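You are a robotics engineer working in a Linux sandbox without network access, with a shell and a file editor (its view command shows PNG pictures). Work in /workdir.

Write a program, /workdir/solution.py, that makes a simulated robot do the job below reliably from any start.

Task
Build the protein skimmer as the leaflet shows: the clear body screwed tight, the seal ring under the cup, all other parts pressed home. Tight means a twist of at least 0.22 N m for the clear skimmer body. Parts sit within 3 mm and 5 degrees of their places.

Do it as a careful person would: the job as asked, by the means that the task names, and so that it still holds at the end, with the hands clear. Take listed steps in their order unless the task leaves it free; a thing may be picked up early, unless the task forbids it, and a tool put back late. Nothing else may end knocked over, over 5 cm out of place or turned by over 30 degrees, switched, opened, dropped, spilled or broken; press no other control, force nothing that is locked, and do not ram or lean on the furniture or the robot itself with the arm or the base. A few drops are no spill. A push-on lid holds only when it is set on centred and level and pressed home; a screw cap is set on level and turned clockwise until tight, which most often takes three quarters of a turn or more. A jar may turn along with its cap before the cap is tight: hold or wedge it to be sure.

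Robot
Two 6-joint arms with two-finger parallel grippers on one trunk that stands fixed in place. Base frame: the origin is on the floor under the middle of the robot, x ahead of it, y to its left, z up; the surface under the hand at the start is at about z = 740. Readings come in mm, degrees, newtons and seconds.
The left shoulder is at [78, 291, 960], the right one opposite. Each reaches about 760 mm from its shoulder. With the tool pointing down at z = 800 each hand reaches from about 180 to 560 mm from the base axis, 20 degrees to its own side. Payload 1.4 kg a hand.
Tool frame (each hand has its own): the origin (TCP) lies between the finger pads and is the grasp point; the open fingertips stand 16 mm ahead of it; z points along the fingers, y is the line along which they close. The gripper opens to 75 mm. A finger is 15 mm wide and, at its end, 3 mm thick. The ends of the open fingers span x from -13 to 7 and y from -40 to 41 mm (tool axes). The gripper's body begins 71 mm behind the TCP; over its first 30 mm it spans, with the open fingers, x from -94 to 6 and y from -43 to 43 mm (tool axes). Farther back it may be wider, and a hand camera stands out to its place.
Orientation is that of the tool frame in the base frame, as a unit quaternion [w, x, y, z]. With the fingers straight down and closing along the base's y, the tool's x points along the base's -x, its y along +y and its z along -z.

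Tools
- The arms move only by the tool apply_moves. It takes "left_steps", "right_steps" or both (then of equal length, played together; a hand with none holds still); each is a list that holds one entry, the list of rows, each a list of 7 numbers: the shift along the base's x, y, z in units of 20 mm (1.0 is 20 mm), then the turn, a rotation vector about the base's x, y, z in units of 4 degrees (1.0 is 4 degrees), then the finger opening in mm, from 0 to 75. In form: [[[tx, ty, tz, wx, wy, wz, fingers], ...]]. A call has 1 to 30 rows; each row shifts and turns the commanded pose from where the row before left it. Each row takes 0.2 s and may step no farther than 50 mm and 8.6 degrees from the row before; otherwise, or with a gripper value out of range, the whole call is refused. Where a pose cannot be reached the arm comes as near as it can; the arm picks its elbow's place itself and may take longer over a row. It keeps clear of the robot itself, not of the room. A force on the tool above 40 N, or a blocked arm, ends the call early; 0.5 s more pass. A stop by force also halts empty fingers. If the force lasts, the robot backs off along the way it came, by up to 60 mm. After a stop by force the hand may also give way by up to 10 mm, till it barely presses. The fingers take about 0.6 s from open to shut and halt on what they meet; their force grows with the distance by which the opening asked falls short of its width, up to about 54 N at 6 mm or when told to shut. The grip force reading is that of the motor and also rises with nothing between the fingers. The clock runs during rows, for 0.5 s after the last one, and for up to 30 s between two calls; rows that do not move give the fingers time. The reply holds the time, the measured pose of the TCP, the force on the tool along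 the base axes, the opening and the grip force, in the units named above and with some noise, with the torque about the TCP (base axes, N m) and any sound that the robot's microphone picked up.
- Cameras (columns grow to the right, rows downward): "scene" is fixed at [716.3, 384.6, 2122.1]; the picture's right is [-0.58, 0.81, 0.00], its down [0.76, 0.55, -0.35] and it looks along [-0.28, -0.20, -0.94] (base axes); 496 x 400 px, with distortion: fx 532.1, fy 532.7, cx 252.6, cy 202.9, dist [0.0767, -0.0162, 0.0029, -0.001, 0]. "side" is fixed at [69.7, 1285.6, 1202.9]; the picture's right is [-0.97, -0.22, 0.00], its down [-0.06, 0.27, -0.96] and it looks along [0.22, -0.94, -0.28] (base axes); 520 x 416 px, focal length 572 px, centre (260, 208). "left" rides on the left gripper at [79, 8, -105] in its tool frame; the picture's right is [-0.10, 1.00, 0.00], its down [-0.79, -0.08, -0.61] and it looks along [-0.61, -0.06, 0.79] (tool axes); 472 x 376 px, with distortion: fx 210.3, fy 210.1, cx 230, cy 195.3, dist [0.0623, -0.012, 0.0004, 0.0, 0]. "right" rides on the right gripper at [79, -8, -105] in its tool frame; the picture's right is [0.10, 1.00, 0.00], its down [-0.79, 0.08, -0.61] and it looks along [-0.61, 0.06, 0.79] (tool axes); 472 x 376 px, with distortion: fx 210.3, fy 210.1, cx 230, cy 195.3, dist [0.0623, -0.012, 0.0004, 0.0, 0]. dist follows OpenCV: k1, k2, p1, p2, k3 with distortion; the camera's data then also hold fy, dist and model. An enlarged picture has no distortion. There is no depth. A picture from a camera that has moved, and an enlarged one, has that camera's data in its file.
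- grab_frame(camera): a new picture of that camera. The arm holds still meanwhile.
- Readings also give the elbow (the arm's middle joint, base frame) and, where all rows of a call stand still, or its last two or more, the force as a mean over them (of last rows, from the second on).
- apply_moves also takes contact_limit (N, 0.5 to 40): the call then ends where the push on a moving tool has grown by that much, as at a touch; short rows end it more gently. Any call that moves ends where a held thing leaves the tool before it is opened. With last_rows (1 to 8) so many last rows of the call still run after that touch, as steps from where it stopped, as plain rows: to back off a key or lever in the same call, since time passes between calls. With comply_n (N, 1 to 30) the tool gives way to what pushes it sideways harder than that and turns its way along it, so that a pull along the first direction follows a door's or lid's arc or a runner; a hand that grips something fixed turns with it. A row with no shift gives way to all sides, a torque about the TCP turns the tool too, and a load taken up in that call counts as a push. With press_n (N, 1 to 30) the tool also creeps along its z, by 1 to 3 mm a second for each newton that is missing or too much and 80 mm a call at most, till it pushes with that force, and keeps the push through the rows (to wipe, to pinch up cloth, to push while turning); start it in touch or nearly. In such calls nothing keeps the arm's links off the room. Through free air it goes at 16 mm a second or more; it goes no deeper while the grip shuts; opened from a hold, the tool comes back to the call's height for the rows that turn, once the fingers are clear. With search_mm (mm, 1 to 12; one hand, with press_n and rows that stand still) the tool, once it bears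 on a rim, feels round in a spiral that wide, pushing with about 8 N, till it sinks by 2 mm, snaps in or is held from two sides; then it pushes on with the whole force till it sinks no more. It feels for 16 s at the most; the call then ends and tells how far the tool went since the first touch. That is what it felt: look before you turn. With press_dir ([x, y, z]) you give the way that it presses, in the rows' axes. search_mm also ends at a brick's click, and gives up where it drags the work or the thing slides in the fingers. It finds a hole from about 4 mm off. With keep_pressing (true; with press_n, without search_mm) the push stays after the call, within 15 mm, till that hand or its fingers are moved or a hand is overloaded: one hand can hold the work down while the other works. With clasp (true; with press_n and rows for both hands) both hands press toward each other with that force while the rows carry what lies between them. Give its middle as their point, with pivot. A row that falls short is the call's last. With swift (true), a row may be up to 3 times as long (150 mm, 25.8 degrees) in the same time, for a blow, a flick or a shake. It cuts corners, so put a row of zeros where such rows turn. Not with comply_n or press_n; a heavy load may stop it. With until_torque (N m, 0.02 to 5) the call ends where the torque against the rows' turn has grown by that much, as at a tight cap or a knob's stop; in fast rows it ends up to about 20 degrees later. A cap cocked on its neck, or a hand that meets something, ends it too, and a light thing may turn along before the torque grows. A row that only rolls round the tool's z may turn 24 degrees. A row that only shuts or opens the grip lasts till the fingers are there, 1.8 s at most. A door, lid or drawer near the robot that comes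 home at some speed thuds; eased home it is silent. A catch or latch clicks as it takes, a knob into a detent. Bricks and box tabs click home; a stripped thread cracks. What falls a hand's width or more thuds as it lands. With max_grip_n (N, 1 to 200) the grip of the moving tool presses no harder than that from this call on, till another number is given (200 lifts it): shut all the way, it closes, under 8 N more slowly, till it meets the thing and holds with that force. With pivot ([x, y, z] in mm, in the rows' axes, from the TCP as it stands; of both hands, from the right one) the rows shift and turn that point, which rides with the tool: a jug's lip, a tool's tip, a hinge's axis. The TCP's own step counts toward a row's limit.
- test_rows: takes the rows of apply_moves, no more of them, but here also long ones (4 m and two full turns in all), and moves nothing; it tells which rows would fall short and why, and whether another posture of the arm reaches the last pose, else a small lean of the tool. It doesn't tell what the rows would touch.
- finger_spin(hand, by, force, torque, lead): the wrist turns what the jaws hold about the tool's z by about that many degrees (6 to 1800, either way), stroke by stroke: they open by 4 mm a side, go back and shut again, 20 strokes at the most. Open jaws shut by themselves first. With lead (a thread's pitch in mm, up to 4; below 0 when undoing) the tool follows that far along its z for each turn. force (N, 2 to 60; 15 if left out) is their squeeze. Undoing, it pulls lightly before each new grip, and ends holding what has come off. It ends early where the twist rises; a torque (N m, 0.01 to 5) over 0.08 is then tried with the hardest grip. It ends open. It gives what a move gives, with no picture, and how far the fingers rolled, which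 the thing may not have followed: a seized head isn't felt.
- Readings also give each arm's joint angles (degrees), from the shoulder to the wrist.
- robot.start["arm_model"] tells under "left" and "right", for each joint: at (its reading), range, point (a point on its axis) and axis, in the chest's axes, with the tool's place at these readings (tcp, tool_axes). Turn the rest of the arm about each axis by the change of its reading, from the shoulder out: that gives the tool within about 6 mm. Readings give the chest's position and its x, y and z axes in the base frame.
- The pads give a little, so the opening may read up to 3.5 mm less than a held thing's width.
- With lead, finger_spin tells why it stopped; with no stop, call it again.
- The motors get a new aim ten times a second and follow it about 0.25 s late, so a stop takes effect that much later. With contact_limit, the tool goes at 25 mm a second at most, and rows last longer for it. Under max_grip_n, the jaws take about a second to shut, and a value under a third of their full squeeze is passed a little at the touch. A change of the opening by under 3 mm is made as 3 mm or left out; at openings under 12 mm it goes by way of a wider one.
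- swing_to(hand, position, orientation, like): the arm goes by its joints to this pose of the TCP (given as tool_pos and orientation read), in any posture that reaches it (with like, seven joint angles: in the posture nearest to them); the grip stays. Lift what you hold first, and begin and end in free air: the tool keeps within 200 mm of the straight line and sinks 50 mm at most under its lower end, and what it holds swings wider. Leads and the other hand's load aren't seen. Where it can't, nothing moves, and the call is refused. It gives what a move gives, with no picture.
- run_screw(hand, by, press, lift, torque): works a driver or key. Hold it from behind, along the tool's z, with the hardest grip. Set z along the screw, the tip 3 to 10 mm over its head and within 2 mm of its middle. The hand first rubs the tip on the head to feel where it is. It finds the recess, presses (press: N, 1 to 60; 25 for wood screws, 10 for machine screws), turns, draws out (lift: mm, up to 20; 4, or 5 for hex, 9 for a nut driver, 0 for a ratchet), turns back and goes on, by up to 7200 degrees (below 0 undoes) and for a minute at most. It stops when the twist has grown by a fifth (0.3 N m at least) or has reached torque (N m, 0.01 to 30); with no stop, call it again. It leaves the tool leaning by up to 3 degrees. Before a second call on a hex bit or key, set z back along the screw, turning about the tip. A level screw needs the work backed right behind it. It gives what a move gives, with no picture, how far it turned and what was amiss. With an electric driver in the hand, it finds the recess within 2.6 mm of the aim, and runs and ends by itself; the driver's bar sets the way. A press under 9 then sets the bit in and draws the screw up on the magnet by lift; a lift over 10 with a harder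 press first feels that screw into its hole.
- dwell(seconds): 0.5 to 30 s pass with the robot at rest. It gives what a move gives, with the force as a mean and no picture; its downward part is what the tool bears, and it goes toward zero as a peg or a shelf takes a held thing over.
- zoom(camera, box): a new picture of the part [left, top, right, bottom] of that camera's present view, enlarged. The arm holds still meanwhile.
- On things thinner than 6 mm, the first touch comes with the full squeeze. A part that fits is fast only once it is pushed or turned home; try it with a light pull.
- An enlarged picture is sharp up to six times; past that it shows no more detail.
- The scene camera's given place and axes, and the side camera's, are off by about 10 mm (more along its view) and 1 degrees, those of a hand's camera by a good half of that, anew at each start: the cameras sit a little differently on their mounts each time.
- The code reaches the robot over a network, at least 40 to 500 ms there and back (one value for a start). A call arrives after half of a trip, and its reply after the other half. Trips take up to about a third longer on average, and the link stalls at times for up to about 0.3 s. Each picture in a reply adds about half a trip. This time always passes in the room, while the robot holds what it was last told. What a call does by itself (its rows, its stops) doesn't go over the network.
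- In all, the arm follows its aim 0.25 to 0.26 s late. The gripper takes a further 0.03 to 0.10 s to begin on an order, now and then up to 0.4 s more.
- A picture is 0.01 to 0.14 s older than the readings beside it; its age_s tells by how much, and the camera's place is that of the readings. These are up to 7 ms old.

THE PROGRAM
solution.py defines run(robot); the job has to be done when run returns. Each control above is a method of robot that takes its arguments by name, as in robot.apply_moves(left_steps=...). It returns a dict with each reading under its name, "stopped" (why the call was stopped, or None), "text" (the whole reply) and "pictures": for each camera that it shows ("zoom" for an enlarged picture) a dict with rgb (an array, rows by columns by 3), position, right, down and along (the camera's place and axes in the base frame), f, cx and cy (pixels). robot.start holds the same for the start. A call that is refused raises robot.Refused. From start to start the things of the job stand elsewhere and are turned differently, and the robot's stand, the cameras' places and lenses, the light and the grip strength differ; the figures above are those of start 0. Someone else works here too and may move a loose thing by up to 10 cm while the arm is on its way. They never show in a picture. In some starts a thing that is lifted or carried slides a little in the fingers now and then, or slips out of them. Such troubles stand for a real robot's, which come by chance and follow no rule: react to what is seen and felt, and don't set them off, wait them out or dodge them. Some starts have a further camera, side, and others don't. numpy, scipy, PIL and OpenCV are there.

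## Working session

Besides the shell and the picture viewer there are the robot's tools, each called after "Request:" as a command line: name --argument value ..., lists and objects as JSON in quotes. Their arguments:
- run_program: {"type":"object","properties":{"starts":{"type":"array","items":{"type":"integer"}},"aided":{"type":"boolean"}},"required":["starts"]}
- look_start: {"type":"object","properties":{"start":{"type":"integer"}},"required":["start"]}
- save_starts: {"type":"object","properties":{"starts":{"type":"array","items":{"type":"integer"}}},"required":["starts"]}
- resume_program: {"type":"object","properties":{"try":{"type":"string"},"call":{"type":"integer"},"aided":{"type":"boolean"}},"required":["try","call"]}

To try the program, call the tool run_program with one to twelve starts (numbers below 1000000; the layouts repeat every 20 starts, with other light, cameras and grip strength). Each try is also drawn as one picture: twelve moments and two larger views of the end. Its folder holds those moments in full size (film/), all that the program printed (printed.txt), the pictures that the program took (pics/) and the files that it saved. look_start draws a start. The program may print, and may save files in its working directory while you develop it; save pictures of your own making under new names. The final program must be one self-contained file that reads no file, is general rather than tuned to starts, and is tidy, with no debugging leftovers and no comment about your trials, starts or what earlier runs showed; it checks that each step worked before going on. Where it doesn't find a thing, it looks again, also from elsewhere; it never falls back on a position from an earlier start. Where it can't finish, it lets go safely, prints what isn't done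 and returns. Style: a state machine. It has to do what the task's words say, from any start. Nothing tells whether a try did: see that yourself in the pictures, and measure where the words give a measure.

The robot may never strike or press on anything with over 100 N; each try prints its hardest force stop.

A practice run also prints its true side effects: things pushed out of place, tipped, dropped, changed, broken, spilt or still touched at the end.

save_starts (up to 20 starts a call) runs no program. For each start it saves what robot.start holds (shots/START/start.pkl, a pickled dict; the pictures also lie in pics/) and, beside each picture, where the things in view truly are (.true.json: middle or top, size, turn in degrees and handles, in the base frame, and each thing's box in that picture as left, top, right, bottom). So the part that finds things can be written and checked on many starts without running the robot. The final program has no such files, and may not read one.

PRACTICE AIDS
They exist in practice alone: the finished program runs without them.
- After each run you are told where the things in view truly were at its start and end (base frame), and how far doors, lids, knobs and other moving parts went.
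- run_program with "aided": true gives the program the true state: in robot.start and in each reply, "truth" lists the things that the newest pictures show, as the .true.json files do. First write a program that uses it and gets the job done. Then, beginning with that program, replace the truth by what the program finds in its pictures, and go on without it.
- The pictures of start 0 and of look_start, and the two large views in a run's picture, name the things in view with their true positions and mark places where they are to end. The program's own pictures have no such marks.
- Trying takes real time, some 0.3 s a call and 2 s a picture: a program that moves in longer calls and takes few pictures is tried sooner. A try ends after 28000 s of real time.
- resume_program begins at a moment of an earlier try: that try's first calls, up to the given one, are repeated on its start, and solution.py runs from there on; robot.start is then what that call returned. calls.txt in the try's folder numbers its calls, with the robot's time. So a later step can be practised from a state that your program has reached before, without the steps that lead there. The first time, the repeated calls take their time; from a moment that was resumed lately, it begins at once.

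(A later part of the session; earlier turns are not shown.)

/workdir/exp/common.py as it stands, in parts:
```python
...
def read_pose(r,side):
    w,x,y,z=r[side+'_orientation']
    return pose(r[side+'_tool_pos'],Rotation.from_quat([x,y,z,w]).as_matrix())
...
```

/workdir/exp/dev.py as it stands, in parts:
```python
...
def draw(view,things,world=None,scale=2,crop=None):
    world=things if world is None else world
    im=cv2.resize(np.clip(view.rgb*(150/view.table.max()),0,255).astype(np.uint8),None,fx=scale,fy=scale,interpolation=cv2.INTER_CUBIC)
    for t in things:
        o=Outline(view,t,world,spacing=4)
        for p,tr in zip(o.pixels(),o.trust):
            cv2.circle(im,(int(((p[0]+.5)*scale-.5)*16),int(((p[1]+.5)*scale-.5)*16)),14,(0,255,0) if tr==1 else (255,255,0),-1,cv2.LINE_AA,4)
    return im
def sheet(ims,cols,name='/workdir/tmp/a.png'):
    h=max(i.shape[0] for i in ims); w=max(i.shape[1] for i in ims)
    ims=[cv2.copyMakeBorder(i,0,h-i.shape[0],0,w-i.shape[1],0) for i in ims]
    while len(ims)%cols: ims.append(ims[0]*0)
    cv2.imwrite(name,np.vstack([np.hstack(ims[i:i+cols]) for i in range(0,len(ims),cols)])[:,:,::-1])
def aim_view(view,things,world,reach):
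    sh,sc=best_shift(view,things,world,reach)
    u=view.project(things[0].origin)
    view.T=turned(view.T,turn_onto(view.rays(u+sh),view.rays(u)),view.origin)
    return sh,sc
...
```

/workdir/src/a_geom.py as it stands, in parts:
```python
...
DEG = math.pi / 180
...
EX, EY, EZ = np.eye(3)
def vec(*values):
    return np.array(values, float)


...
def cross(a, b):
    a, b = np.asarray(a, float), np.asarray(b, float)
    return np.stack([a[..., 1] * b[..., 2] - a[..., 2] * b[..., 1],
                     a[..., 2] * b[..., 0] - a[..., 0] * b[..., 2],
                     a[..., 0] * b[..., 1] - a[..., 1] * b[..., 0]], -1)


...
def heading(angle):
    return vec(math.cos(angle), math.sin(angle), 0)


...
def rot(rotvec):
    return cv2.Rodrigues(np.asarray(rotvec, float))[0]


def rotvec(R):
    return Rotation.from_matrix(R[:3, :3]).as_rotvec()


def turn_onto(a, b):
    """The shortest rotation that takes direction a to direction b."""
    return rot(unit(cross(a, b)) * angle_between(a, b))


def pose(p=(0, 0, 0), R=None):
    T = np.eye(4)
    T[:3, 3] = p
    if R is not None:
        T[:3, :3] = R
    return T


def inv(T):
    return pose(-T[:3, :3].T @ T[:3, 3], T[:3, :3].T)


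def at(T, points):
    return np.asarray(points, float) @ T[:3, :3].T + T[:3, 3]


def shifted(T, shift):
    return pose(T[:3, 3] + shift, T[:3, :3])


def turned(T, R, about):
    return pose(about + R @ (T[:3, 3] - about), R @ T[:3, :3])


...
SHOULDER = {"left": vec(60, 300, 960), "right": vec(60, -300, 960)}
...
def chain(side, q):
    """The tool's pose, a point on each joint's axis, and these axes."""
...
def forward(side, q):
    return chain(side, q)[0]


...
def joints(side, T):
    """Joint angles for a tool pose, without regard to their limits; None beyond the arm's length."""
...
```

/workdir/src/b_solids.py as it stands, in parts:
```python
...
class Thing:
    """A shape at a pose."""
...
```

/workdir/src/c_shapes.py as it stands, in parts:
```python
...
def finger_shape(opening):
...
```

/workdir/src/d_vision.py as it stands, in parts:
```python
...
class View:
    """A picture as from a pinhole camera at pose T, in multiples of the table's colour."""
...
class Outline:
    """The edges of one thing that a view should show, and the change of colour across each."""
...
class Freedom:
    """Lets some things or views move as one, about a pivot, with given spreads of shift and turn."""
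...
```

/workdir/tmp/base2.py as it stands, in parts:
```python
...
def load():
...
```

```bash
cd /workdir; cat tmp/kin.py tmp/fing.py exp/e2.py; cat runs/007_start4/printed.txt | head -24
```

```text
exec(open('/workdir/exp/dev.py').read())
from scipy.optimize import least_squares
D=pickle.load(open(sys.argv[1],'rb'))
def grav(h,q):
    T,pts,ax=chain(h,q)
    masses=[((pts[1]+pts[2])/2,1.2,1),((pts[2]+pts[3])/2,1.0,2),(pts[4],0.5,3),(at(T,vec(-40,0,-100)),0.8,5)]
    return np.array([sum(ax[j]@cross(c-pts[j],-EZ*9.81*m)/1000 for c,m,last in masses if j<=last) for j in range(6)])
for h in ('right','left'):
    d=[x for x in D if x[0]==h][1:]
    qs=[joints(h,read_pose(x[3],h)) for x in d]; qc=[joints(h,x[4][h]) for x in d]
    C=[inv(read_pose(x[3],h))@x[2] for x in d]
    G=[grav(h,q) for q in qs]
    def res(p,mode):
        out=[]
        for x,q,c,g,qq in zip(d,qs,C,G,qc):
            dq=p[:6]*DEG
            if mode>=1: dq=dq+p[12:18]*g*DEG
            if mode>=2: dq=dq+p[18:24]*np.tanh(g/0.1)*DEG
            if mode>=3: dq=dq+p[24:30]*np.tanh((q-qq)/(0.2*DEG))*DEG
            T=forward(h,q+dq)@pose(p[6:9],rot(p[9:12]*DEG))@c
            X=x[1]; tc=inv(c)
            out+=[*((X@tc)[:3,3]-(T@tc)[:3,3]),*(rotvec(X[:3,:3]@T[:3,:3].T)/DEG*3)]
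        return np.r_[out,p[:6]/4,p[6:9]/5,p[9:12]/0.6,p[12:]/1]
    for mode in range(4):
        r=least_squares(res,np.zeros(30),args=(mode,))
        e=r.fun[:-30].reshape(-1,6); print(h,mode,'rms pos',e[:,:3].std(0),'deg',e[:,3:].std(0)/3,'\n    off',r.x[:6],'cam',r.x[6:12],'\n    sag',r.x[12:18],'play',r.x[18:24],'fr',r.x[24:])
exec(open('/workdir/exp/dev.py').read())
def make(p,w=75):
    g=type('G',(),p); out=[]
    for s in (1,-1):
        def sec(z,x0,x1,y0,y1): return [(x,s*(w/2+y),z) for x in (x0,x1) for y in (y0,y1)]
        out+=[Block(FINGER,sec(16,g.xt,g.x0,g.i0,g.t0)+sec(g.zk,g.xk,g.x1,g.i1,g.t1),rounded=True),
              Block(FINGER,sec(g.zk,g.xk,g.x1,g.i1,g.t1)+sec(-50,g.xb,g.x2,g.i2,g.t2),rounded=True),
              Block(FINGER,sec(-50,g.xb,g.x2,g.i2,g.t2)+sec(-63,-94,g.x2,g.i2,20)+sec(-71,-94,g.x2,g.i2,20),fitted=False)]
    return out+[box(FINGER,(-94,-48,-101),(6,48,-66),fitted=False)]
P=dict(xt=-6,x0=6.5,i0=0.15,t0=3.4,zk=-5,xk=-23,x1=6.5,i1=0.15,t1=6.5,xb=-61,x2=6.5,i2=2.7,t2=22.7)
if __name__=='__main__':
    L=pickle.load(open('runs/005_start4/log.pkl','rb'))
    items=[]
    for p in L[:9]:
        if p['cam']!='side' or 'wide' in p['tag']: continue
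        v=View(p); w=p['reading']['left_width']; b=Thing(make(P,w),forward('left',joints('left',read_pose(p['reading'],'left'))+vec(0.17,-0.67,1.48,-1.57,-2.02,6.06)*DEG))
        b.w=w; print(aim_view(v,[b],[b],120)); mk=lambda v,t:Freedom([t],10,2*DEG); print(fit([(v,b)],[b],[mk(v,b)],(16,10,6)))
        items+=[(v,b,[],mk)]*3
    own=[]
    for s in range(20):
        d=pickle.load(open(f'shots/{s}/start.pkl','rb'))
        for h in ('left','right'):
            v=View(d['pictures'][h]); b=Thing(make(P),read_pose(d,h)); b.T0=b.T.copy(); b.w=75
            sh,sc=best_shift(v,[b],[b],16); b.T=shifted(b.T,v.T[:3,:2]@sh*110/v.f)
            mk=lambda v,t:Freedom([t],4,0.2*DEG); su=fit([(v,b)],[b],[mk(v,b)],(8,5,3))
            if su[0]>0.5: own.append((v,b,[],mk))
    print(len(own))
    calibrate(make,P,items+own,6,(5,3),('x0','i0'),prior=3)
    E=np.array([at(inv(b.T0),b.origin) for v,b,*_ in own]); print(E.mean(0),E.std(0))
    sheet([draw(i[0],[i[1]],scale=1) for i in items[::3]]+[draw(i[0],[i[1]],scale=2)[220:600,200:720] for i in own[:2]],3,'tmp/b.png')
OFF={'left':vec(0.17,-0.67,1.48,-1.57,-2.02,6.06)*DEG,'right':vec(-1.36,2.56,-2.84,5.02,-0.4,0.79)*DEG}
def cmd_for(h,T):
    q=joints(h,T)
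    return None if q is None or joint_room(q-OFF[h])<3*DEG else forward(h,q-OFF[h])
def run(robot):
    s=Sim(robot)
    sp=robot.start['pictures']['side']; eye=sp['position']
    def zoom_at(cam,X,rad,tag,true=None):
        p=robot.start['pictures'][cam]
        C=pose(p['position'],np.column_stack([p['right'],p['down'],p['along']]))
        if cam in OFF: C=forward(cam,joints(cam,s.T(cam))+OFF[cam])@inv(read_pose(robot.start,cam))@C
        c=at(inv(C),X); u=p['cx']+p['f']*c[0]/c[2]; v=p['cy']+p['f']*c[1]/c[2]; r=p['f']*rad/c[2]
        H,W=p['rgb'].shape[:2]
        s.shot(cam,[max(0,u-r),max(0,v-r),min(W,u+r),min(H,v+r)],tag)
    h='left'; home=s.cmd[h].copy()
    X=vec(480,400,960)
    d=unit(X-eye)
    for name,y in (('alongy',-d),):
        z=unit(-EZ-y*(-EZ@y)); R=np.column_stack([cross(y,z),y,z])
        T=cmd_for(h,pose(X,R)); print(name,T is None)
        s.jmove(h,T); zoom_at('side',X-z*35-R[:,0]*30,75,name); zoom_at('side',X-z*100,200,name+'_wide')
    for name,x in (('alongx',-d),):
        z=unit(-EZ-x*(-EZ@x)); R=np.column_stack([x,cross(z,x),z])
        T=cmd_for(h,pose(X,R)); print(name,T is None)
        s.jmove(h,T); zoom_at('side',X-z*35,75,name); zoom_at('side',X-z*100,200,name+'_wide')
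        s.shot(h,tag='own75')
        s.line(h,T,w=20); zoom_at('side',X-z*35,75,name+'20'); s.shot(h,tag='own20')
        s.line(h,T,w=0); zoom_at('side',X-z*35,75,name+'0'); s.shot(h,tag='own0')
    s.jmove(h,home,w=75)
    rng=np.random.default_rng(2)
    for h,names in (('left',['grey drain pipe','red level knob','red bubble plate','clear skimmer body']),('right',['white air muffler','collection cup','blue air tube','black seal ring','red cup lid','skimmer base'])):
        home=s.cmd[h].copy()
        for name in names:
            up=shifted(s.cmd[h],EZ*0)
            for k in range(7):
                t=s.truth[name]; c=vec(*t['centre']); size=max(t['size'])
                f0=azimuth(c-SHOULDER[h])
                for tries in range(5000):
                    facing=f0+rng.uniform(-110,110)*DEG; lean=rng.uniform(-10,50)*DEG
                    R=tool_axes(facing,lean)@rot(EX*rng.uniform(-12,12)*DEG)
                    dist=rng.uniform(130,200+size*.4+tries*0.05)
                    look=unit(R@vec(-0.61,0,0.79)+R@vec(0.79,0,0.61)*0.3)
                    campos=c-look*dist
                    T=pose(campos-R@vec(79,0,-105),R)
                    zmin=885 if name in('grey drain pipe','blue air tube','black seal ring','collection cup','red cup lid') else 855
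                    if T[2,3]>zmin and campos[2]>zmin-10 and T[0,3]<600 and cmd_for(h,T) is not None: break
                else: print('no view',name); break
                if k==0: s.line(h,shifted(s.cmd[h],EZ*max(0,900-s.cmd[h][2,3])))
                s.jmove(h,cmd_for(h,T))
                s.shot(h,tag='full')
                for t in s.log[-1]['truth']: s.truth[t['name']]=t
                try: zoom_at(h,vec(*s.truth[name]['centre']),size*.55+12,name)
                except Exception as e: print(e)
        s.line(h,shifted(s.cmd[h],EZ*20))
        s.jmove(h,home)
    s.save()
{'name': 'skimmer base', 'centre': [433.0, -98.0, 773.0], 'size': [184.0, 100.0, 66.0], 'yaw': 140.0, 'tilt': 0, 'foot_top_z': [740.0, 806.0]}
{'name': 'skimmer base', 'centre': [433.0, -98.0, 773.0], 'size': [184.0, 100.0, 66.0], 'yaw': 140.0, 'tilt': 0, 'foot_top_z': [740.0, 806.0]}
time_s: 31.9
left_tool_pos: [330.4, 448.0, 958.0]
left_orientation: [-0.003, -0.001, 1.0, -0.003]
left_ft_force: [3.0, 2.3, 0.8]
left_mean force: [3.17, 0.95, 0.77]
left_ft_torque: [-0.01, 0.03, 0.03]
left_width: 75.0
left_grasp_force: 0.1
left_joint angles: [-25.3, 17.1, 0.0, 89.9, 73.5, 89.9, -25.2]
left_elbow: [147.9, 341.9, 1212.0]
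right_tool_pos: [488.4, -124.9, 795.8]
right_orientation: [-0.032, 0.944, -0.326, 0.028]
right_ft_force: [-1.6, -0.6, 2.9]
right_mean force: [-1.74, -0.61, 1.9]
right_ft_torque: [-0.15, 0.37, 0.0]
right_width: 50.4
right_grasp_force: 51.0
right_joint angles: [27.1, 43.1, 0.0, 88.8, 43.3, 89.8, -114.8]
right_elbow: [237.9, -209.0, 1153.0]
right joints allow a turn about the tool's z of: [240.0, 0.0]
chest position: [-0.0, -0.1, 960.1]
chest axes: [[1.0, 0.0, 0.0], [0.0, 1.0, 0.0], [0.0, 0.0, 1.0]]
```

View /workdir/runs/007_start4/film.png

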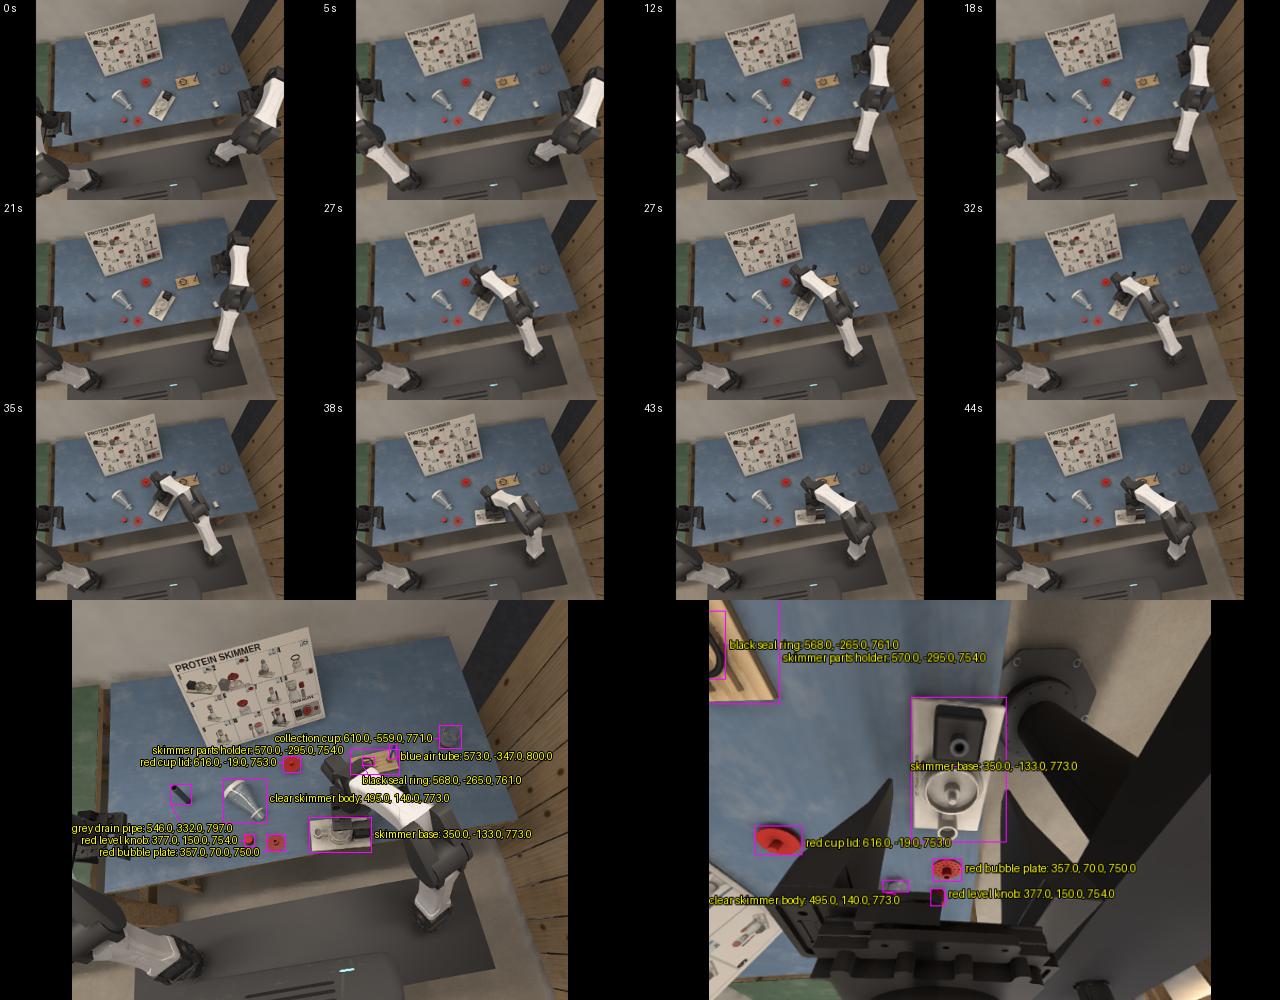

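```bash
cd /workdir && sed -n 1,30p tmp/parts.py && python3 - <<'E'
import pickle
L=pickle.load(open('runs/005_start4/log.pkl','rb'))
print(len(L)); print([ (p['cam'],p['tag']) for p in L[:14]])
print(L[12]['truth']); print({k:v for k,v in L[12].items() if k not in('rgb','truth','reading','cmd')})
E
```

```text
exec(open('/workdir/exp/dev.py').read())
G=lambda p:type('G',(),p)
def m_pipe(p): g=G(p); return [Lathe(GREY,[(g.ri,0),(g.r,0),(g.r,115),(g.ri,115)])]
def m_knob(p): g=G(p); return [Lathe(RED,[(10.3,0),(g.r,0),(g.r,g.h-g.c),(g.r-g.c,g.h),(0,g.h),(0,20),(10.3,20)])]
def m_plate(p): g=G(p); return [Lathe(RED,[(g.ri,0),(g.r,0),(g.r,g.t),(g.rh,g.t),(g.rh,g.h),(g.ri,g.h)])]
def m_lid(p): g=G(p); return [Lathe(RED,[(0,0),(g.rp,0),(g.rp,g.z0),(g.r,g.z0),(g.r,g.z1),(g.rk,g.z1),(g.rk,g.h),(0,g.h)])]
def m_body(p): g=G(p); return [Lathe(WHITE,[(g.ci,0),(g.cr,0),(g.cr,g.ch),(g.ci,g.ch)]),Lathe(WHITE,[(g.fi,g.f0),(g.fr,g.f0),(g.fr,g.f1),(g.fi,g.f1)]),
    Lathe(CLEAR,[(g.r0-2.5,g.ch),(g.r0,g.ch),(g.r0,g.z0),(g.r1,g.z1),(g.nr,g.f0),(g.nr,g.h),(g.nr-2.5,g.h),(g.nr-2.5,g.f0),(g.r1-2.5,g.z1),(g.r0-2.5,g.z0)])]
def m_muff(p): g=G(p); return [Lathe(WHITE,[(g.ri,g.hz),(g.ri+1,0),(g.r-g.c,0),(g.r,g.c),(g.r,g.z),(0,g.z),(0,g.hz)]),Lathe(BLACK,[(0,g.z),(g.r2,g.z),(g.r3,g.h),(0,g.h)])]
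def m_cup(p): g=G(p); return [Lathe(RED,[(g.ri,0),(g.rr,0),(g.rr,g.z0),(g.ri,g.z0)]),Lathe(MILKY,[(0,g.z0),(g.r,g.z0),(g.r,g.h),(g.r2,g.h),(g.r2,g.z0+3),(0,g.z0+3)])]
def torus(R,r): return [(R+r*math.sin(a),r-r*math.cos(a)) for a in np.linspace(0,2*math.pi,8,endpoint=False)]
def m_holder(p):
    g=G(p); return [box(WOOD,(-75,-38,0),(75,38,g.h)),box(WOOD,(g.x0,g.y0,g.h),(g.x1,g.y1,19)),box(WOOD,(g.x0,-g.y1,g.h),(g.x1,-g.y0,19)),
      Lathe(WOOD,[(g.bi,g.h),(g.br,g.h),(g.br,g.bz),(g.bi,g.bz)],pose((g.bx,0,0))),
      Lathe(BLUE,[(2,10),(g.tr,10),(g.tr,110),(2,110)],pose((g.bx,0,0))),Lathe(BLACK,[(g.ri,g.rz),(g.ro,g.rz),(g.ro,g.rz+g.rt),(g.ri,g.rz+g.rt)],pose((g.rx,0,0)))]
M={'grey drain pipe':(m_pipe,dict(r=10,ri=7.5),()),'red level knob':(m_knob,dict(r=14,h=27,c=1.5),('r',)),
 'red bubble plate':(m_plate,dict(r=28,t=3,rh=9,h=20,ri=5.2),('r',)),'red cup lid':(m_lid,dict(rp=26.3,z0=7,r=29.5,z1=10,rk=6.3,h=26),('r','h')),
 'clear skimmer body':(m_body,dict(ci=34,cr=39,ch=12,fi=18,fr=25,f0=112,f1=117,r0=37,z0=35,r1=20,z1=100,nr=18,h=135),('cr',)),
 'white air muffler':(m_muff,dict(r=13,ri=4.5,hz=2,c=1,z=38,r2=13,r3=12,h=42),('r',)),'collection cup':(m_cup,dict(ri=19,rr=24,z0=14.5,r=29.5,r2=26.5,h=62),('r',)),
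 'skimmer parts holder':(m_holder,dict(h=10,x0=-62,x1=2,y0=8,y1=14,bi=5,br=12,bz=28,bx=52,tr=4,ri=20,ro=24,rz=20,rt=2,rx=-30),())}
def truth_pose(t,H):
    R=rot(EZ*t['yaw']*DEG)
    c=vec(*t['centre'])
    return pose(c-R[:,2]*H/2,R)
CAL={'left':(vec(0.17,-0.67,1.48,-1.57,-2.02,6.06),vec(1.44,-4.99,-9.55,-0.11,-0.04,0.19)),'right':(vec(-1.36,2.56,-2.84,5.02,-0.4,0.79),vec(3.91,1.87,-4.38,-1.06,0.13,0))}
def cal_view(p,table):
    v=View(p,table); h=p['cam']; T=read_pose(p['reading'],h); o,m=CAL[h]
    v.T0=v.T.copy(); v.p=p
    v.T=forward(h,joints(h,T)+o*DEG)@pose(m[:3],rot(m[3:]*DEG))@inv(T)@v.T
    return v
149
[('side', 'alongy'), ('side', 'alongy_wide'), ('side', 'alongx'), ('side', 'alongx_wide'), ('left', 'own75'), ('side', 'alongx20'), ('left', 'own20'), ('side', 'alongx0'), ('left', 'own0'), ('left', 'full'), ('left', 'grey drain pipe'), ('left', 'full'), ('left', 'grey drain pipe'), ('left', 'full')]
[{'name': 'skimmer base', 'centre': [433.0, -98.0, 773.0], 'size': [184.0, 100.0, 66.0], 'yaw': 140.0, 'tilt': 0, 'foot_top_z': [740.0, 806.0]}, {'name': 'black seal ring', 'centre': [568.0, -265.0, 761.0], 'size': [48.0, 48.0, 4.0], 'yaw': -86.0, 'tilt': 0, 'foot_top_z': [759.0, 763.0]}, {'name': 'red bubble plate', 'centre': [357.0, 70.0, 750.0], 'size': [56.0, 56.0, 20.0], 'yaw': 113.0, 'tilt': 0, 'foot_top_z': [740.0, 760.0]}, {'name': 'clear skimmer body', 'centre': [495.0, 140.0, 773.0], 'size': [78.0, 78.0, 135.0], 'yaw': -146.0, 'tilt': 100, 'foot_top_z': [723.0, 823.0]}, {'name': 'collection cup', 'centre': [610.0, -559.0, 771.0], 'size': [59.0, 59.0, 62.0], 'yaw': 111.0, 'tilt': 0, 'foot_top_z': [740.0, 802.0]}, {'name': 'red cup lid', 'centre': [616.0, -19.0, 753.0], 'size': [59.0, 59.0, 26.0], 'yaw': 91.0, 'tilt': 0, 'foot_top_z': [740.0, 766.0]}, {'name':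 'grey drain pipe', 'centre': [546.0, 332.0, 797.0], 'size': [20.0, 20.0, 115.0], 'yaw': -74.0, 'tilt': 0, 'foot_top_z': [740.0, 855.0]}, {'name': 'red level knob', 'centre': [377.0, 150.0, 754.0], 'size': [28.0, 28.0, 27.0], 'yaw': 29.0, 'tilt': 0, 'foot_top_z': [740.0, 767.0]}, {'name': 'blue air tube', 'centre': [573.0, -347.0, 800.0], 'size': [8.0, 8.0, 100.0], 'yaw': -86.0, 'tilt': 0, 'foot_top_z': [750.0, 850.0]}, {'name': 'white air muffler', 'centre': [374.0, -437.0, 753.0], 'size': [26.0, 26.0, 42.0], 'yaw': -169.0, 'tilt': 90, 'foot_top_z': [740.0, 766.0]}, {'name': 'leaflet', 'centre': [840.0, 59.0, 873.0], 'size': [420.0, 193.0, 265.0], 'yaw': -80.0, 'tilt': 0, 'foot_top_z': [740.0, 1005.0]}]
{'position': array([ 505.9,  399. , 1017.1]), 'right': array([0.9861, 0.1285, 0.1051]), 'down': array([ 0.0536, -0.8457,  0.531 ]), 'along': array([ 0.1571, -0.518 , -0.8408]), 'f': 556.0, 'cx': 226.8, 'cy': 342.7, 'age_s': 0.034, 'cam': 'left', 'tag': 'grey drain pipe'}
```

```bash
cd /workdir && cat >> exp/dev.py <<'E'
NAMES={'skimmer base':'base','black seal ring':'ring','red bubble plate':'plate','clear skimmer body':'body','collection cup':'cup','red cup lid':'lid','grey drain pipe':'pipe','red level knob':'knob','blue air tube':'tube','white air muffler':'muffler','skimmer parts holder':'holder'}
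def true_pose(t):
    n=NAMES[t['name']]; c=vec(*t['centre']); H=t['size'][2]
    if n in('base','holder'): R=rot(EZ*t['yaw']*DEG)
    elif t['tilt']>45: R=turn_onto(EZ,heading(t['yaw']*DEG)*math.sin(t['tilt']*DEG)+EZ*math.cos(t['tilt']*DEG))
    else: R=np.eye(3)
    T=pose(c-R[:,2]*H/2,R)
    if t['tilt']==0: T[2,3]=t['foot_top_z'][0]
    return T
def true_things(truth): return {NAMES[t['name']]:Thing(SHAPES[NAMES[t['name']]],true_pose(t)) for t in truth if t['name'] in NAMES}
E
cat > tmp/ba.py <<'E'
exec(open('/workdir/exp/dev.py').read())
CAL={'left':(vec(0.17,-0.67,1.48,-1.57,-2.02,6.06),vec(1.44,-4.99,-9.55,-0.11,-0.04,0.19)),'right':(vec(-1.36,2.56,-2.84,5.02,-0.4,0.79),vec(3.91,1.87,-4.38,-1.06,0.13,0))}
L=pickle.load(open('runs/005_start4/log.pkl','rb'))
tr={}
for p in L:
    for t in p['truth']: 
        if t['name'] in tr and tr[t['name']]['centre']!=t['centre']: print('moved',t)
        tr[t['name']]=t
TH=true_things(tr.values())
def cal_view(p,table=None):
    v=View(p,table); h=p['cam']; T=read_pose(p['reading'],h); o,m=CAL[h]
    v.T0=v.T.copy(); v.p=p; v.tool=forward(h,joints(h,T)+o*DEG)
    v.T=v.tool@pose(m[:3],rot(m[3:]*DEG))@inv(T)@v.T
    return v
out=[];ims=[]
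for i in range(9,len(L),2):
    p,z=L[i],L[i+1]; v=cal_view(p); vz=cal_view(z,v.table); h=p['cam']
    fing=Thing(finger_shape(75),v.tool); world=list(TH.values())+[fing]
    tgt=TH[NAMES[z['tag']]]
    vis=[t for t in TH.values() if len(Outline(v,t,world))>=8]
    T0=v.T.copy(); sh,sc=aim_view(v,[tgt]+[t for t in vis if t is not tgt],world,30)
    vz.T=v.T@inv(T0)@vz.T; fing.T=v.T@inv(T0)@fing.T
    fr=Freedom([v,vz,fing],12,1.5*DEG,pivot=v.origin)
    s=fit([(v,t) for t in vis],world,[fr],(10,6,3))
    fr=Freedom([v,vz,fing],12,1.5*DEG,pivot=v.origin)
    s=fit([(vz,tgt)]+[(v,t) for t in vis],world,[fr],(8,4,3))
    d=v.origin-T0[:3,3]
    print(i,h,z['tag'][:10],np.array(s),'d',d,rotvec(v.T[:3,:3]@T0[:3,:3].T)/DEG,'sd',np.sqrt(np.diag(fr.spread))[:3].max().round(1))
    if np.mean(s)>0.55: out.append((h,v.T,v.T0,p['reading'],p['cmd'],fr.spread))
    ims.append(draw(v,vis,world,scale=1))
pickle.dump(out,open('tmp/kin5.pkl','wb')); sheet(ims[::4][:16],4)
E
time python3 tmp/ba.py
```

```text
9 left grey drain [0.9  0.57 0.8  0.65 0.57 0.41 0.95 0.95 0.71 0.96 0.81] d [-5.55  6.51  3.03] [-0.76 -1.32  0.63] sd 0.8
11 left grey drain [0.82 0.7  0.79 0.81] d [-3.71  5.05  3.41] [-1.06 -0.58  0.8 ] sd 1.1
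13 left grey drain [0.95 0.43 0.79 0.97] d [-1.31  2.24  6.86] [-0.73 -0.35  0.24] sd 1.3
15 left grey drain [0.89 0.55 0.   0.64 0.82 0.92] d [-3.03  3.26  6.88] [-0.48 -0.81  0.28] sd 0.9
17 left grey drain [0.89 0.34 0.91 0.95] d [-3.2   3.68  6.47] [-0.52 -0.68  0.22] sd 1.3
19 left grey drain [0.9  0.57 0.97 0.61 0.78 0.98 0.96 0.76] d [-5.06  5.28  3.34] [-0.81 -0.86  0.74] sd 0.9
21 left grey drain [0.93 0.39 0.86 0.97] d [-1.39  1.97  7.11] [-0.87 -0.38  0.06] sd 1.4
23 left red level  [0.63 0.7  0.79 0.9  0.48 0.92 0.9  0.91] d [-1.77  0.72 -1.11] [-1.24 -1.11  0.63] sd 0.7
25 left red level  [0.8  0.46 0.93 0.51 1.   0.7  0.89] d [-2.56  0.78  1.88] [-0.72 -1.36  0.46] sd 0.7
27 left red level  [0.64 0.73 0.54 1.   0.9 ] d [-2.2   0.74  3.49] [-0.68 -1.5   0.42] sd 1.0
29 left red level  [0.81 0.35 0.88 0.53 0.97 0.93] d [-1.45  0.87 -0.4 ] [-1.05 -0.18  0.74] sd 0.8
31 left red level  [0.66 0.74 0.95 0.5  0.8  0.92] d [-2.9  -0.2   0.79] [-0.6  -1.49  0.42] sd 0.7
33 left red level  [0.58 0.53 0.87 0.49 0.92 0.92] d [-2.15  0.82  1.54] [-0.67 -0.79  0.73] sd 0.7
35 left red level  [0.62 0.66 0.88 0.44 0.9  0.53 0.32] d [0.73 0.36 1.09] [-0.99 -0.32  0.51] sd 0.7
37 left red bubble [0.91 0.76 0.92 0.45 0.83] d [-0.37 -0.93  1.4 ] [-0.57 -0.21  0.65] sd 0.9
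39 left red bubble [0.93 0.73 0.95 0.45 0.41 0.9  0.85 0.   0.8 ] d [-2.27  0.06 -0.28] [-0.96 -1.19  0.47] sd 0.9
41 left red bubble [0.94 0.7  0.62 0.94 0.57 0.59 0.95 0.   0.92] d [0.39 0.15 0.84] [-0.65  0.15  0.64] sd 0.8
43 left red bubble [0.86 0.67 0.73 0.94 0.34 0.94 0.73 0.94 0.78] d [-1.59 -0.89  1.71] [-0.82 -0.71  0.27] sd 0.6
45 left red bubble [0.89 0.71 0.91 0.57 0.88 0.41] d [ 2.18 -0.49  2.14] [-0.24  0.18  0.52] sd 0.7
47 left red bubble [0.92 0.71 0.99 0.78 0.83 0.91] d [ 0.52 -0.59  1.98] [-0.51 -0.11  0.43] sd 0.8
49 left red bubble [0.87 0.72 0.68 0.91 0.49 0.56 0.96 0.83 0.94 1.   0.83] d [-0.47 -0.37  1.12] [-0.94 -0.37  0.52] sd 0.7
51 left clear skim [0.49 0.86 0.47 0.89 0.83 0.88] d [-1.71  0.47  5.53] [-0.6  -0.64  0.2 ] sd 1.3
53 left clear skim [0.64 0.72 0.83 0.85 0.69 0.57 0.98 0.73 0.83 0.76 0.83] d [-2.06  1.38  1.86] [-0.75 -0.93 -0.01] sd 0.6
55 left clear skim [0.65 0.69 0.92 0.63 0.48 1.   0.95 0.89 1.  ] d [-0.77  0.89  4.04] [-0.57 -0.46  0.15] sd 0.5
57 left clear skim [0.53 0.68 0.86 0.46 0.33 1.   0.85 0.42] d [-2.13  1.68  1.51] [-0.67 -0.71  0.16] sd 0.7
59 left clear skim [0.63 0.71 0.71 0.96 0.6  0.58 1.   0.58 0.82 0.74 0.88] d [-1.33  1.05  2.92] [-0.6  -1.   -0.24] sd 0.6
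61 left clear skim [0.55 0.67 0.63 0.61 0.54 0.41 0.93 0.67 0.56 0.78 0.78] d [-2.11  3.69  1.27] [-0.92 -1.12  0.23] sd 0.7
63 left clear skim [0.46 0.41 0.91 0.91 0.56] d [-1.39  0.89  2.47] [-0.49 -0.27 -0.18] sd 0.7
65 right white air  [0.9  0.81 0.66 0.89 0.94 0.97] d [13.4  15.51  2.82] [ 0.15 -0.03 -0.39] sd 0.9
67 right white air  [0.9  0.25 0.72 0.27 0.95 1.  ] d [10.06 14.77  3.23] [-0.52 -1.13 -0.21] sd 1.6
69 right white air  [0.92 0.66 0.84 0.95 0.77] d [ 7.39 14.17  1.32] [-0.35 -1.19 -0.34] sd 0.9
71 right white air  [0.45 0.61] d [5.37 3.57 2.94] [ 2.53 -1.98  0.08] sd 4.8
73 right white air  [0.53 0.65 0.64] d [6.91 5.06 1.18] [ 2.67 -1.8   0.63] sd 3.1
75 right white air  [0.59 0.71 0.74 0.82 1.  ] d [ 7.14 10.67 -2.2 ] [ 0.97 -1.59 -0.8 ] sd 1.0
77 right white air  [0.56 0.75 0.78 0.92] d [7.54 4.75 0.35] [ 2.18 -1.35  1.12] sd 1.3
79 right collection [0.95 0.95 0.48] d [10.44 21.46  4.94] [0.94 0.5  0.24] sd 2.0
81 right collection [0.96 0.91 0.92] d [ 6.57 21.8   3.73] [ 0.99  0.4  -0.54] sd 0.6
83 right collection [0.96 0.87 0.88 0.98] d [13.79 21.46  1.83] [ 1.12 -0.01 -0.25] sd 0.5
85 right collection [0.96 0.95] d [ 1.03 15.92  5.77] [1.04 1.02 2.78] sd 3.9
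87 right collection [0.95 0.98 0.91] d [ 5.35 22.11  2.2 ] [ 0.76  0.15 -0.24] sd 0.6
89 right collection [0.95 0.41 0.88 0.43 0.82 0.95 0.57 0.9 ] d [ 7.6  20.2  -0.12] [ 1.68  0.21 -0.02] sd 0.4
91 right collection [0.99 0.83 0.8  0.88 0.93] d [12.67 18.44  0.14] [ 1.49 -0.18 -0.28] sd 0.4
93 right blue air t [0.71 0.78 0.88 0.92 0.56 0.92] d [11.15 13.61  7.59] [0.64 1.7  0.01] sd 0.8
95 right blue air t [0.86 0.56 0.8  0.56 0.65 0.86 0.94] d [ 5.69 13.46  1.03] [ 0.95  0.33 -0.32] sd 1.1
97 right blue air t [0.89 0.74 0.71 0.84 1.   0.87 0.98] d [ 1.4  11.02  1.09] [ 1.19 -0.01  0.04] sd 1.1
99 right blue air t [0.85 0.69 0.6  1.   0.94] d [ 1.63 19.11  7.12] [0.27 0.94 0.28] sd 1.3
101 right blue air t [0.84 0.78 0.74 0.85 1.   0.   0.92 0.97] d [-3.97 13.6   1.3 ] [0.95 0.17 0.08] sd 1.1
103 right blue air t [0.67 0.27 0.69 0.78 0.94 0.85 0.97] d [-0.71 17.1   2.83] [0.41 0.27 0.23] sd 1.0
105 right blue air t [0.92 0.75 0.82 0.98 0.99] d [-1.36 15.96  5.28] [0.43 0.66 0.19] sd 1.0
107 right black seal [0.61 0.72 0.75 0.72 0.74] d [2.44 4.94 3.84] [ 1.06 -0.11  0.16] sd 0.9
109 right black seal [0.72 0.45 0.76 0.58 0.96 0.56 0.95] d [ 4.62 13.66  6.62] [-0.02  1.01  0.09] sd 1.0
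111 right black seal [0.64 0.62 0.77 0.89 0.42 0.81 0.92 0.89 0.76 0.81] d [-6.71 15.74  5.07] [ 0.49  0.32 -0.1 ] sd 0.7
113 right black seal [0.68 0.77 0.35 0.93 0.46 0.94] d [ 4.88 14.88  5.44] [-0.56  0.86  0.1 ] sd 1.4
115 right black seal [0.62 0.33 0.72 0.   0.87 0.62 0.89] d [ 3.69 18.29  6.86] [-0.49  1.35  0.55] sd 2.1
117 right black seal [0.61 0.8  0.77 0.98 0.9  0.91] d [1.24 5.35 3.35] [ 0.93 -0.58  0.14] sd 0.9
119 right black seal [0.74 0.31 0.75 0.33 0.97 0.95] d [ 4.23 17.76  4.78] [-0.36  1.39  0.26] sd 1.7
121 right red cup li [0.71 0.83 0.57 0.95 0.76 0.91] d [0.22 2.74 3.06] [ 0.01  0.66 -0.19] sd 0.7
123 right red cup li [0.81 0.73 0.75 0.43 0.98 0.89] d [-4.45  7.67  4.9 ] [-0.25  0.75  0.03] sd 1.1
125 right red cup li [0.7  0.77 0.76 0.47 0.98 0.92] d [-1.28  4.42  2.22] [0.38 0.55 0.13] sd 0.9
127 right red cup li [0.78 0.69 0.43 0.51 0.96 0.51] d [1.34 5.44 3.92] [-0.28  0.85 -0.45] sd 0.9
129 right red cup li [0.76 0.59 0.98 0.88] d [-9.65 11.19  5.09] [-0.2   1.03  0.13] sd 1.0
131 right red cup li [0.7  0.48 0.59 0.95 0.83 0.3 ] d [-0.32  3.46  3.94] [ 0.03  0.81 -0.12] sd 1.0
133 right red cup li [0.78 0.75 0.5  0.97 0.75] d [0.09 4.93 3.44] [-0.04  0.28 -0.21] sd 1.0
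135 right skimmer ba [0.7  0.75 0.45 0.9  0.54 0.23 0.86 0.   0.09 0.52] d [-0.29 -5.88 -6.42] [ 0.16  0.1  -0.25] sd 0.6
137 right skimmer ba [0.83 0.88 0.6  0.87 0.58 0.93 0.94 0.94] d [-0.12  1.51  3.27] [-0.2  -0.32  0.07] sd 0.7
139 right skimmer ba [0.77 0.84 0.6  0.92 0.47 0.98 0.82 0.92 0.72] d [-1.08 -1.87 -0.12] [ 0.01 -0.1  -0.16] sd 0.6
141 right skimmer ba [0.67 0.62 0.18 0.99 0.64 0.9  0.96 0.6 ] d [-2.02 -1.65 -3.23] [0.73 0.44 0.01] sd 0.6
143 right skimmer ba [0.78 0.77 0.63 0.27 0.95 0.28 0.96] d [ 1.63  0.77 -1.27] [-0.54  0.25 -0.55] sd 0.7
145 right skimmer ba [0.67 0.6  0.96 0.46 0.84 0.75 0.24] d [-0.76 -0.5  -1.89] [ 0.78  0.44 -0.11] sd 0.8
147 right skimmer ba [0.66 0.7  0.83 0.5  0.97 0.33 0.83 0.09] d [-0.76 -5.58 -5.13] [ 1.19  0.36 -0.18] sd 0.7
real	0m14.477s
user	0m14.422s
sys	0m0.332s
```

```bash
cd /workdir && cat > tmp/kin2.py <<'E'
exec(open('/workdir/exp/dev.py').read())
from scipy.optimize import least_squares
D=pickle.load(open('tmp/kin5.pkl','rb')); D4=pickle.load(open('tmp/kin4.pkl','rb'))
def grav(h,q):
    T,pts,ax=chain(h,q)
    masses=[((pts[1]+pts[2])/2,1.2,1),((pts[2]+pts[3])/2,1.0,2),(pts[4],0.5,3),(at(T,vec(-40,0,-100)),0.8,5)]
    return np.array([sum(ax[j]@cross(c-pts[j],-EZ*9.81*m)/1000 for c,m,last in masses if j<=last) for j in range(6)])
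TERMS=dict(off=(6,4),cam=(6,[5,5,5,.6,.6,.6]),sag=(6,1),play=(6,1),fr=(6,1),gain=(6,2),root=(6,[8,8,8,1,1,1]),sin=(12,1.5))
for h in ('right','left'):
    d=[x for x in D if x[0]==h]+[x for x in D4 if x[0]==h][1:]
    qs=[joints(h,read_pose(x[3],h)) for x in d]; qc=[joints(h,x[4][h]) for x in d]
    C=[inv(read_pose(x[3],h))@x[2] for x in d]
    G=[grav(h,q) for q in qs]
    print(h,len(d),'q range',np.min(qs,0)/DEG,np.max(qs,0)/DEG)
    for use in ([],['sag'],['gain'],['root'],['sin'],['sag','root'],['sag','gain'],['sag','fr'],['sag','play'],['sag','sin'],['sag','sin','fr'],['sag','gain','root','fr']):
        names=['off','cam']+use; idx={}; n=0
        for k in names: idx[k]=slice(n,n+TERMS[k][0]); n+=TERMS[k][0]
        pri=np.concatenate([np.broadcast_to(TERMS[k][1],TERMS[k][0]) for k in names])
        def res(p,raw=False):
            out=[]; P={k:p[idx[k]] for k in names}
            for x,q,c,g,qq in zip(d,qs,C,G,qc):
                dq=P['off'].copy()
                if 'sag' in P: dq+=P['sag']*g
                if 'play' in P: dq+=P['play']*np.tanh(g/0.1)
                if 'fr' in P: dq+=P['fr']*np.tanh((q-qq)/(0.2*DEG))
                if 'gain' in P: dq+=P['gain']*(q-vec(0,.5,1.5,.7,0,0))
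                if 'sin' in P: dq+=P['sin'][:6]*np.sin(q)+P['sin'][6:]*np.cos(q)
                T=forward(h,q+dq*DEG)@pose(P['cam'][:3],rot(P['cam'][3:]*DEG))@c
                if 'root' in P: T=shifted(turned(T,rot(P['root'][3:]*DEG),SHOULDER[h]),P['root'][:3])
                X=x[1]; e=np.r_[X[:3,3]-T[:3,3],rotvec(X[:3,:3]@T[:3,:3].T)]
                if raw: tc=inv(c); out.append(np.r_[(X@tc)[:3,3]-(T@tc)[:3,3],e[3:]/DEG]); continue
                S=np.diag([.7]*3+[.2*DEG]*3)**2+(x[5]*4 if len(x)>5 and np.shape(x[5])==(6,6) else np.diag([1]*3+[.3*DEG]*3)**2)
                out+=list(np.linalg.solve(np.linalg.cholesky(S),e))
            return np.array(out) if raw else np.r_[out,p/pri]
        r=least_squares(res,np.zeros(n),loss='soft_l1',max_nfev=15)
        e=res(r.x,True); print(use,'cost %.0f'%r.cost,'mad',1.48*np.median(np.abs(e),0))
        for k in names: print('      ',k,r.x[idx[k]])
E
time python3 tmp/kin2.py
```

```text
right 55 q range [ -33.95   -0.67   31.73    0.71  -38.47 -113.53] [ 48.8   60.08 141.73  79.73  35.74 100.95]
[] cost 728 mad [ 4.66 10.5   2.5   0.49  0.52  0.33]
       off [-0.19  2.97 -5.46  7.55 -0.01  1.88]
       cam [ 6.41  2.92  1.53 -0.59 -0.11  0.01]
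['sag'] cost 666 mad [ 3.63 10.73  1.67  0.4   0.56  0.35]
       off [-0.24  4.28 -6.34  7.86  0.07  1.82]
       cam [ 6.44  2.51  4.33 -0.51 -0.29  0.01]
       sag [-0.   -0.12 -0.04  1.89 -1.59  0.  ]
['gain'] cost 433 mad [3.25 3.44 1.65 0.53 0.73 0.99]
       off [ 0.01  4.   -4.47  5.76 -0.01  1.75]
       cam [ 5.79  2.45 -8.46 -0.7  -0.12  0.01]
       gain [-2.19 -1.56 -0.25  0.29  0.24 -0.13]
['root'] cost 289 mad [3.1  2.6  1.41 0.23 0.37 0.32]
       off [ 0.09  0.11 -3.46  9.62 -0.05  2.24]
       cam [ 5.51  2.43 -9.41 -0.41 -0.29  0.02]
       root [ 17.91  -1.66 -27.53   0.28  -0.74   0.01]
['sin'] cost 385 mad [2.06 3.62 1.18 0.57 0.69 0.96]
       off [-0.89  2.12 -1.17  2.23 -1.33  1.72]
       cam [ 5.59  2.22 -8.49 -0.81 -0.1   0.01]
       sin [-2.19 -0.54 -3.71  3.02  0.17 -0.32  0.96  2.62 -0.27  2.13  1.34  0.04]
['sag', 'root'] cost 236 mad [2.72 2.33 1.4  0.24 0.28 0.34]
       off [ 0.09 -3.43  1.19  9.82  0.06  2.29]
       cam [ 5.35  2.33 -6.15 -0.47 -0.38  0.02]
       sag [ 0.    0.27 -0.99  1.86  1.13  0.06]
       root [ 20.08  -1.63 -30.31   0.05  -0.57   0.01]
['sag', 'gain'] cost 358 mad [1.6  4.61 1.61 0.44 0.37 0.83]
       off [-0.01  5.21 -7.24  4.97  0.03  1.72]
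       cam [ 6.39  1.94 -2.69 -0.8  -0.36  0.01]
       sag [ 0.   -0.17  0.3   4.45 -0.05 -0.08]
       gain [-2.12  2.51  2.82  4.96 -0.58 -0.25]
['sag', 'fr'] cost 646 mad [ 3.43 11.51  2.03  0.36  0.52  0.25]
       off [-0.23  4.37 -6.86  7.79  0.06  1.77]
       cam [ 5.95  2.45  3.62 -0.51 -0.34  0.01]
       sag [ 0.   -0.12  0.08  1.79 -2.2  -0.08]
       fr [ 0.28 -0.1  -0.27 -0.27  0.25  0.16]
['sag', 'play'] cost 660 mad [ 3.44 10.85  1.65  0.41  0.53  0.33]
       off [-0.25  4.24 -5.94  7.58  0.07  1.82]
       cam [ 6.38  2.46  2.85 -0.47 -0.24  0.01]
       sag [-0.   -0.12 -0.05  1.69  1.62  0.01]
       play [ 0.    0.19 -0.21  0.11 -0.72  0.05]
['sag', 'sin'] cost 346 mad [1.57 4.03 1.15 0.44 0.42 0.89]
       off [-0.79  4.03 -4.07  3.51 -1.59  1.7 ]
       cam [ 6.08  2.1  -4.69 -0.8  -0.31  0.01]
       sag [ 0.    0.26 -0.22  4.35 -0.19 -0.08]
       sin [-2.19 -1.99 -0.29  4.62 -0.47 -0.4   0.82 -1.52 -2.7  -2.51  1.68 -0.02]
['sag', 'sin', 'fr'] cost 331 mad [1.36 4.11 1.04 0.42 0.38 1.  ]
       off [-0.52  4.05 -3.32  2.86 -1.73  1.57]
       cam [ 5.7   1.94 -5.85 -0.75 -0.36  0.01]
       sag [ 0.    0.32 -0.33  4.43 -0.24 -0.08]
       sin [-2.18 -2.65 -0.4   5.04 -0.53 -0.02  0.54 -1.59 -2.61 -2.31  1.85  0.15]
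       fr [ 0.19 -0.   -0.06  0.    0.06  0.48]
['sag', 'gain', 'root', 'fr'] cost 211 mad [1.63 2.49 1.12 0.27 0.34 0.37]
       off [ 0.17 -0.4   0.15  6.79  0.05  2.2 ]
       cam [ 5.44  1.97 -4.26 -0.53 -0.57  0.03]
       sag [ 0.    0.13 -0.67  3.63 -0.22 -0.06]
       gain [-0.49  0.77  0.95  2.6  -1.34  0.  ]
       root [ 15.21  -1.95 -15.68   0.1   -0.79   0.01]
       fr [ 0.23 -0.02 -0.08 -0.04  0.07  0.19]
left 43 q range [ -57.02   19.64   35.08    4.37  -31.68 -105.14] [ 12.47  60.48 113.43  82.7   38.86 100.99]
[] cost 139 mad [1.33 1.21 2.45 0.45 0.38 0.29]
       off [ 0.25 -1.06  1.59 -1.84 -2.28  5.87]
       cam [  1.86  -4.51 -10.29   0.08  -0.27   0.11]
['sag'] cost 117 mad [1.02 1.02 1.56 0.5  0.51 0.25]
       off [ 0.2  -3.16  3.7  -1.45 -2.15  5.05]
       cam [ 2.14 -3.78 -7.1   0.1  -0.35  0.89]
       sag [-0.    0.2  -0.54  1.29  1.9   0.08]
['gain'] cost 114 mad [1.16 1.01 2.18 0.55 0.48 0.29]
       off [ 0.39 -1.56  1.55 -1.28 -2.22  5.89]
       cam [ 1.8  -4.6  -7.54  0.1  -0.29  0.11]
       gain [ 0.28  0.79 -0.32 -0.77 -0.72 -0.03]
['root'] cost 63 mad [0.63 0.97 1.22 0.25 0.37 0.28]
       off [ 0.82  0.68  0.48 -1.82 -3.01  6.34]
       cam [  1.66  -4.46 -10.86   0.23  -0.1    0.11]
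       root [-6.52 -1.19  0.5   0.36 -1.19  0.05]
['sin'] cost 108 mad [0.91 0.66 2.2  0.5  0.46 0.32]
       off [ 0.84 -2.02  3.18 -1.72 -0.57  5.78]
       cam [ 1.83 -4.49 -7.56  0.1  -0.28  0.11]
       sin [ 0.53  0.9  -1.68 -0.26 -0.86  0.01 -0.45  0.02 -0.04  0.75 -1.65  0.16]
['sag', 'root'] cost 46 mad [0.62 0.78 1.03 0.14 0.18 0.27]
       off [ 0.78 -0.15  1.46 -1.56 -2.91  6.66]
       cam [ 1.98 -4.75 -7.49  0.23 -0.25 -0.23]
       sag [-0.    0.07 -0.26  1.11  1.8   0.05]
       root [-6.31 -1.25  1.35  0.33 -1.21  0.07]
['sag', 'gain'] cost 109 mad [0.81 1.01 1.82 0.5  0.54 0.31]
       off [ 0.39 -0.68  1.64 -1.38 -2.23  4.11]
       cam [ 2.3  -3.09 -5.58  0.05 -0.37  1.88]
       sag [ 0.   -0.13 -0.1   1.53  0.16  0.11]
       gain [ 0.29  2.57  0.58  0.65 -0.94 -0.04]
['sag', 'fr'] cost 111 mad [0.84 1.02 1.98 0.45 0.47 0.28]
       off [ 0.21 -3.18  3.95 -1.64 -2.15  4.69]
       cam [ 1.82 -3.49 -8.28  0.09 -0.38  1.3 ]
       sag [-0.    0.21 -0.56  1.14  2.14  0.08]
       fr [ 0.12  0.1   0.06  0.09  0.05 -0.06]
['sag', 'play'] cost 113 mad [0.79 0.9  1.99 0.52 0.52 0.23]
       off [ 0.2  -2.68  3.21 -1.61 -2.19  5.  ]
       cam [ 2.14 -3.59 -7.64  0.07 -0.31  0.94]
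       sag [-0.    0.19 -0.51  0.57  0.72  0.05]
       play [ 0.   -0.35  0.52  0.29  0.18  0.58]
['sag', 'sin'] cost 104 mad [0.59 0.7  1.8  0.45 0.49 0.33]
       off [ 0.87 -1.69  3.58 -2.21 -0.56  5.17]
       cam [ 2.07 -4.02 -7.13  0.06 -0.31  0.73]
       sag [ 0.    0.01 -0.28  1.47  0.22  0.1 ]
       sin [ 0.55  1.2  -0.92  0.87 -0.79  0.   -0.47 -0.66 -0.53 -0.06 -1.69  0.16]
['sag', 'sin', 'fr'] cost 109 mad [0.68 1.17 1.74 0.47 0.42 0.32]
       off [ 0.45 -0.69  0.95 -0.31 -1.    2.71]
       cam [ 2.25 -1.92 -3.19  0.04 -0.5   3.15]
       sag [ 0.   -0.08  0.08  0.96  0.46  0.07]
       sin [ 0.43  1.53 -0.32 -0.33 -1.53  0.06 -0.04 -1.53 -0.47 -0.13 -1.21  0.21]
       fr [ 0.11  0.08  0.09  0.14  0.02 -0.05]
['sag', 'gain', 'root', 'fr'] cost 45 mad [0.55 0.69 0.86 0.17 0.23 0.23]
       off [ 0.57 -0.38  0.2  -0.77 -2.9   3.13]
       cam [ 2.1  -1.9  -4.54  0.16 -0.41  3.19]
       sag [ 0.   -0.    0.04  1.01  0.36  0.06]
       gain [ 0.29  0.99  0.3  -0.   -1.35  0.04]
       root [-4.15 -1.21 -0.31  0.3  -1.19  0.31]
       fr [0.14 0.02 0.01 0.07 0.06 0.02]
real	0m46.411s
user	0m53.014s
sys	0m0.036s
```

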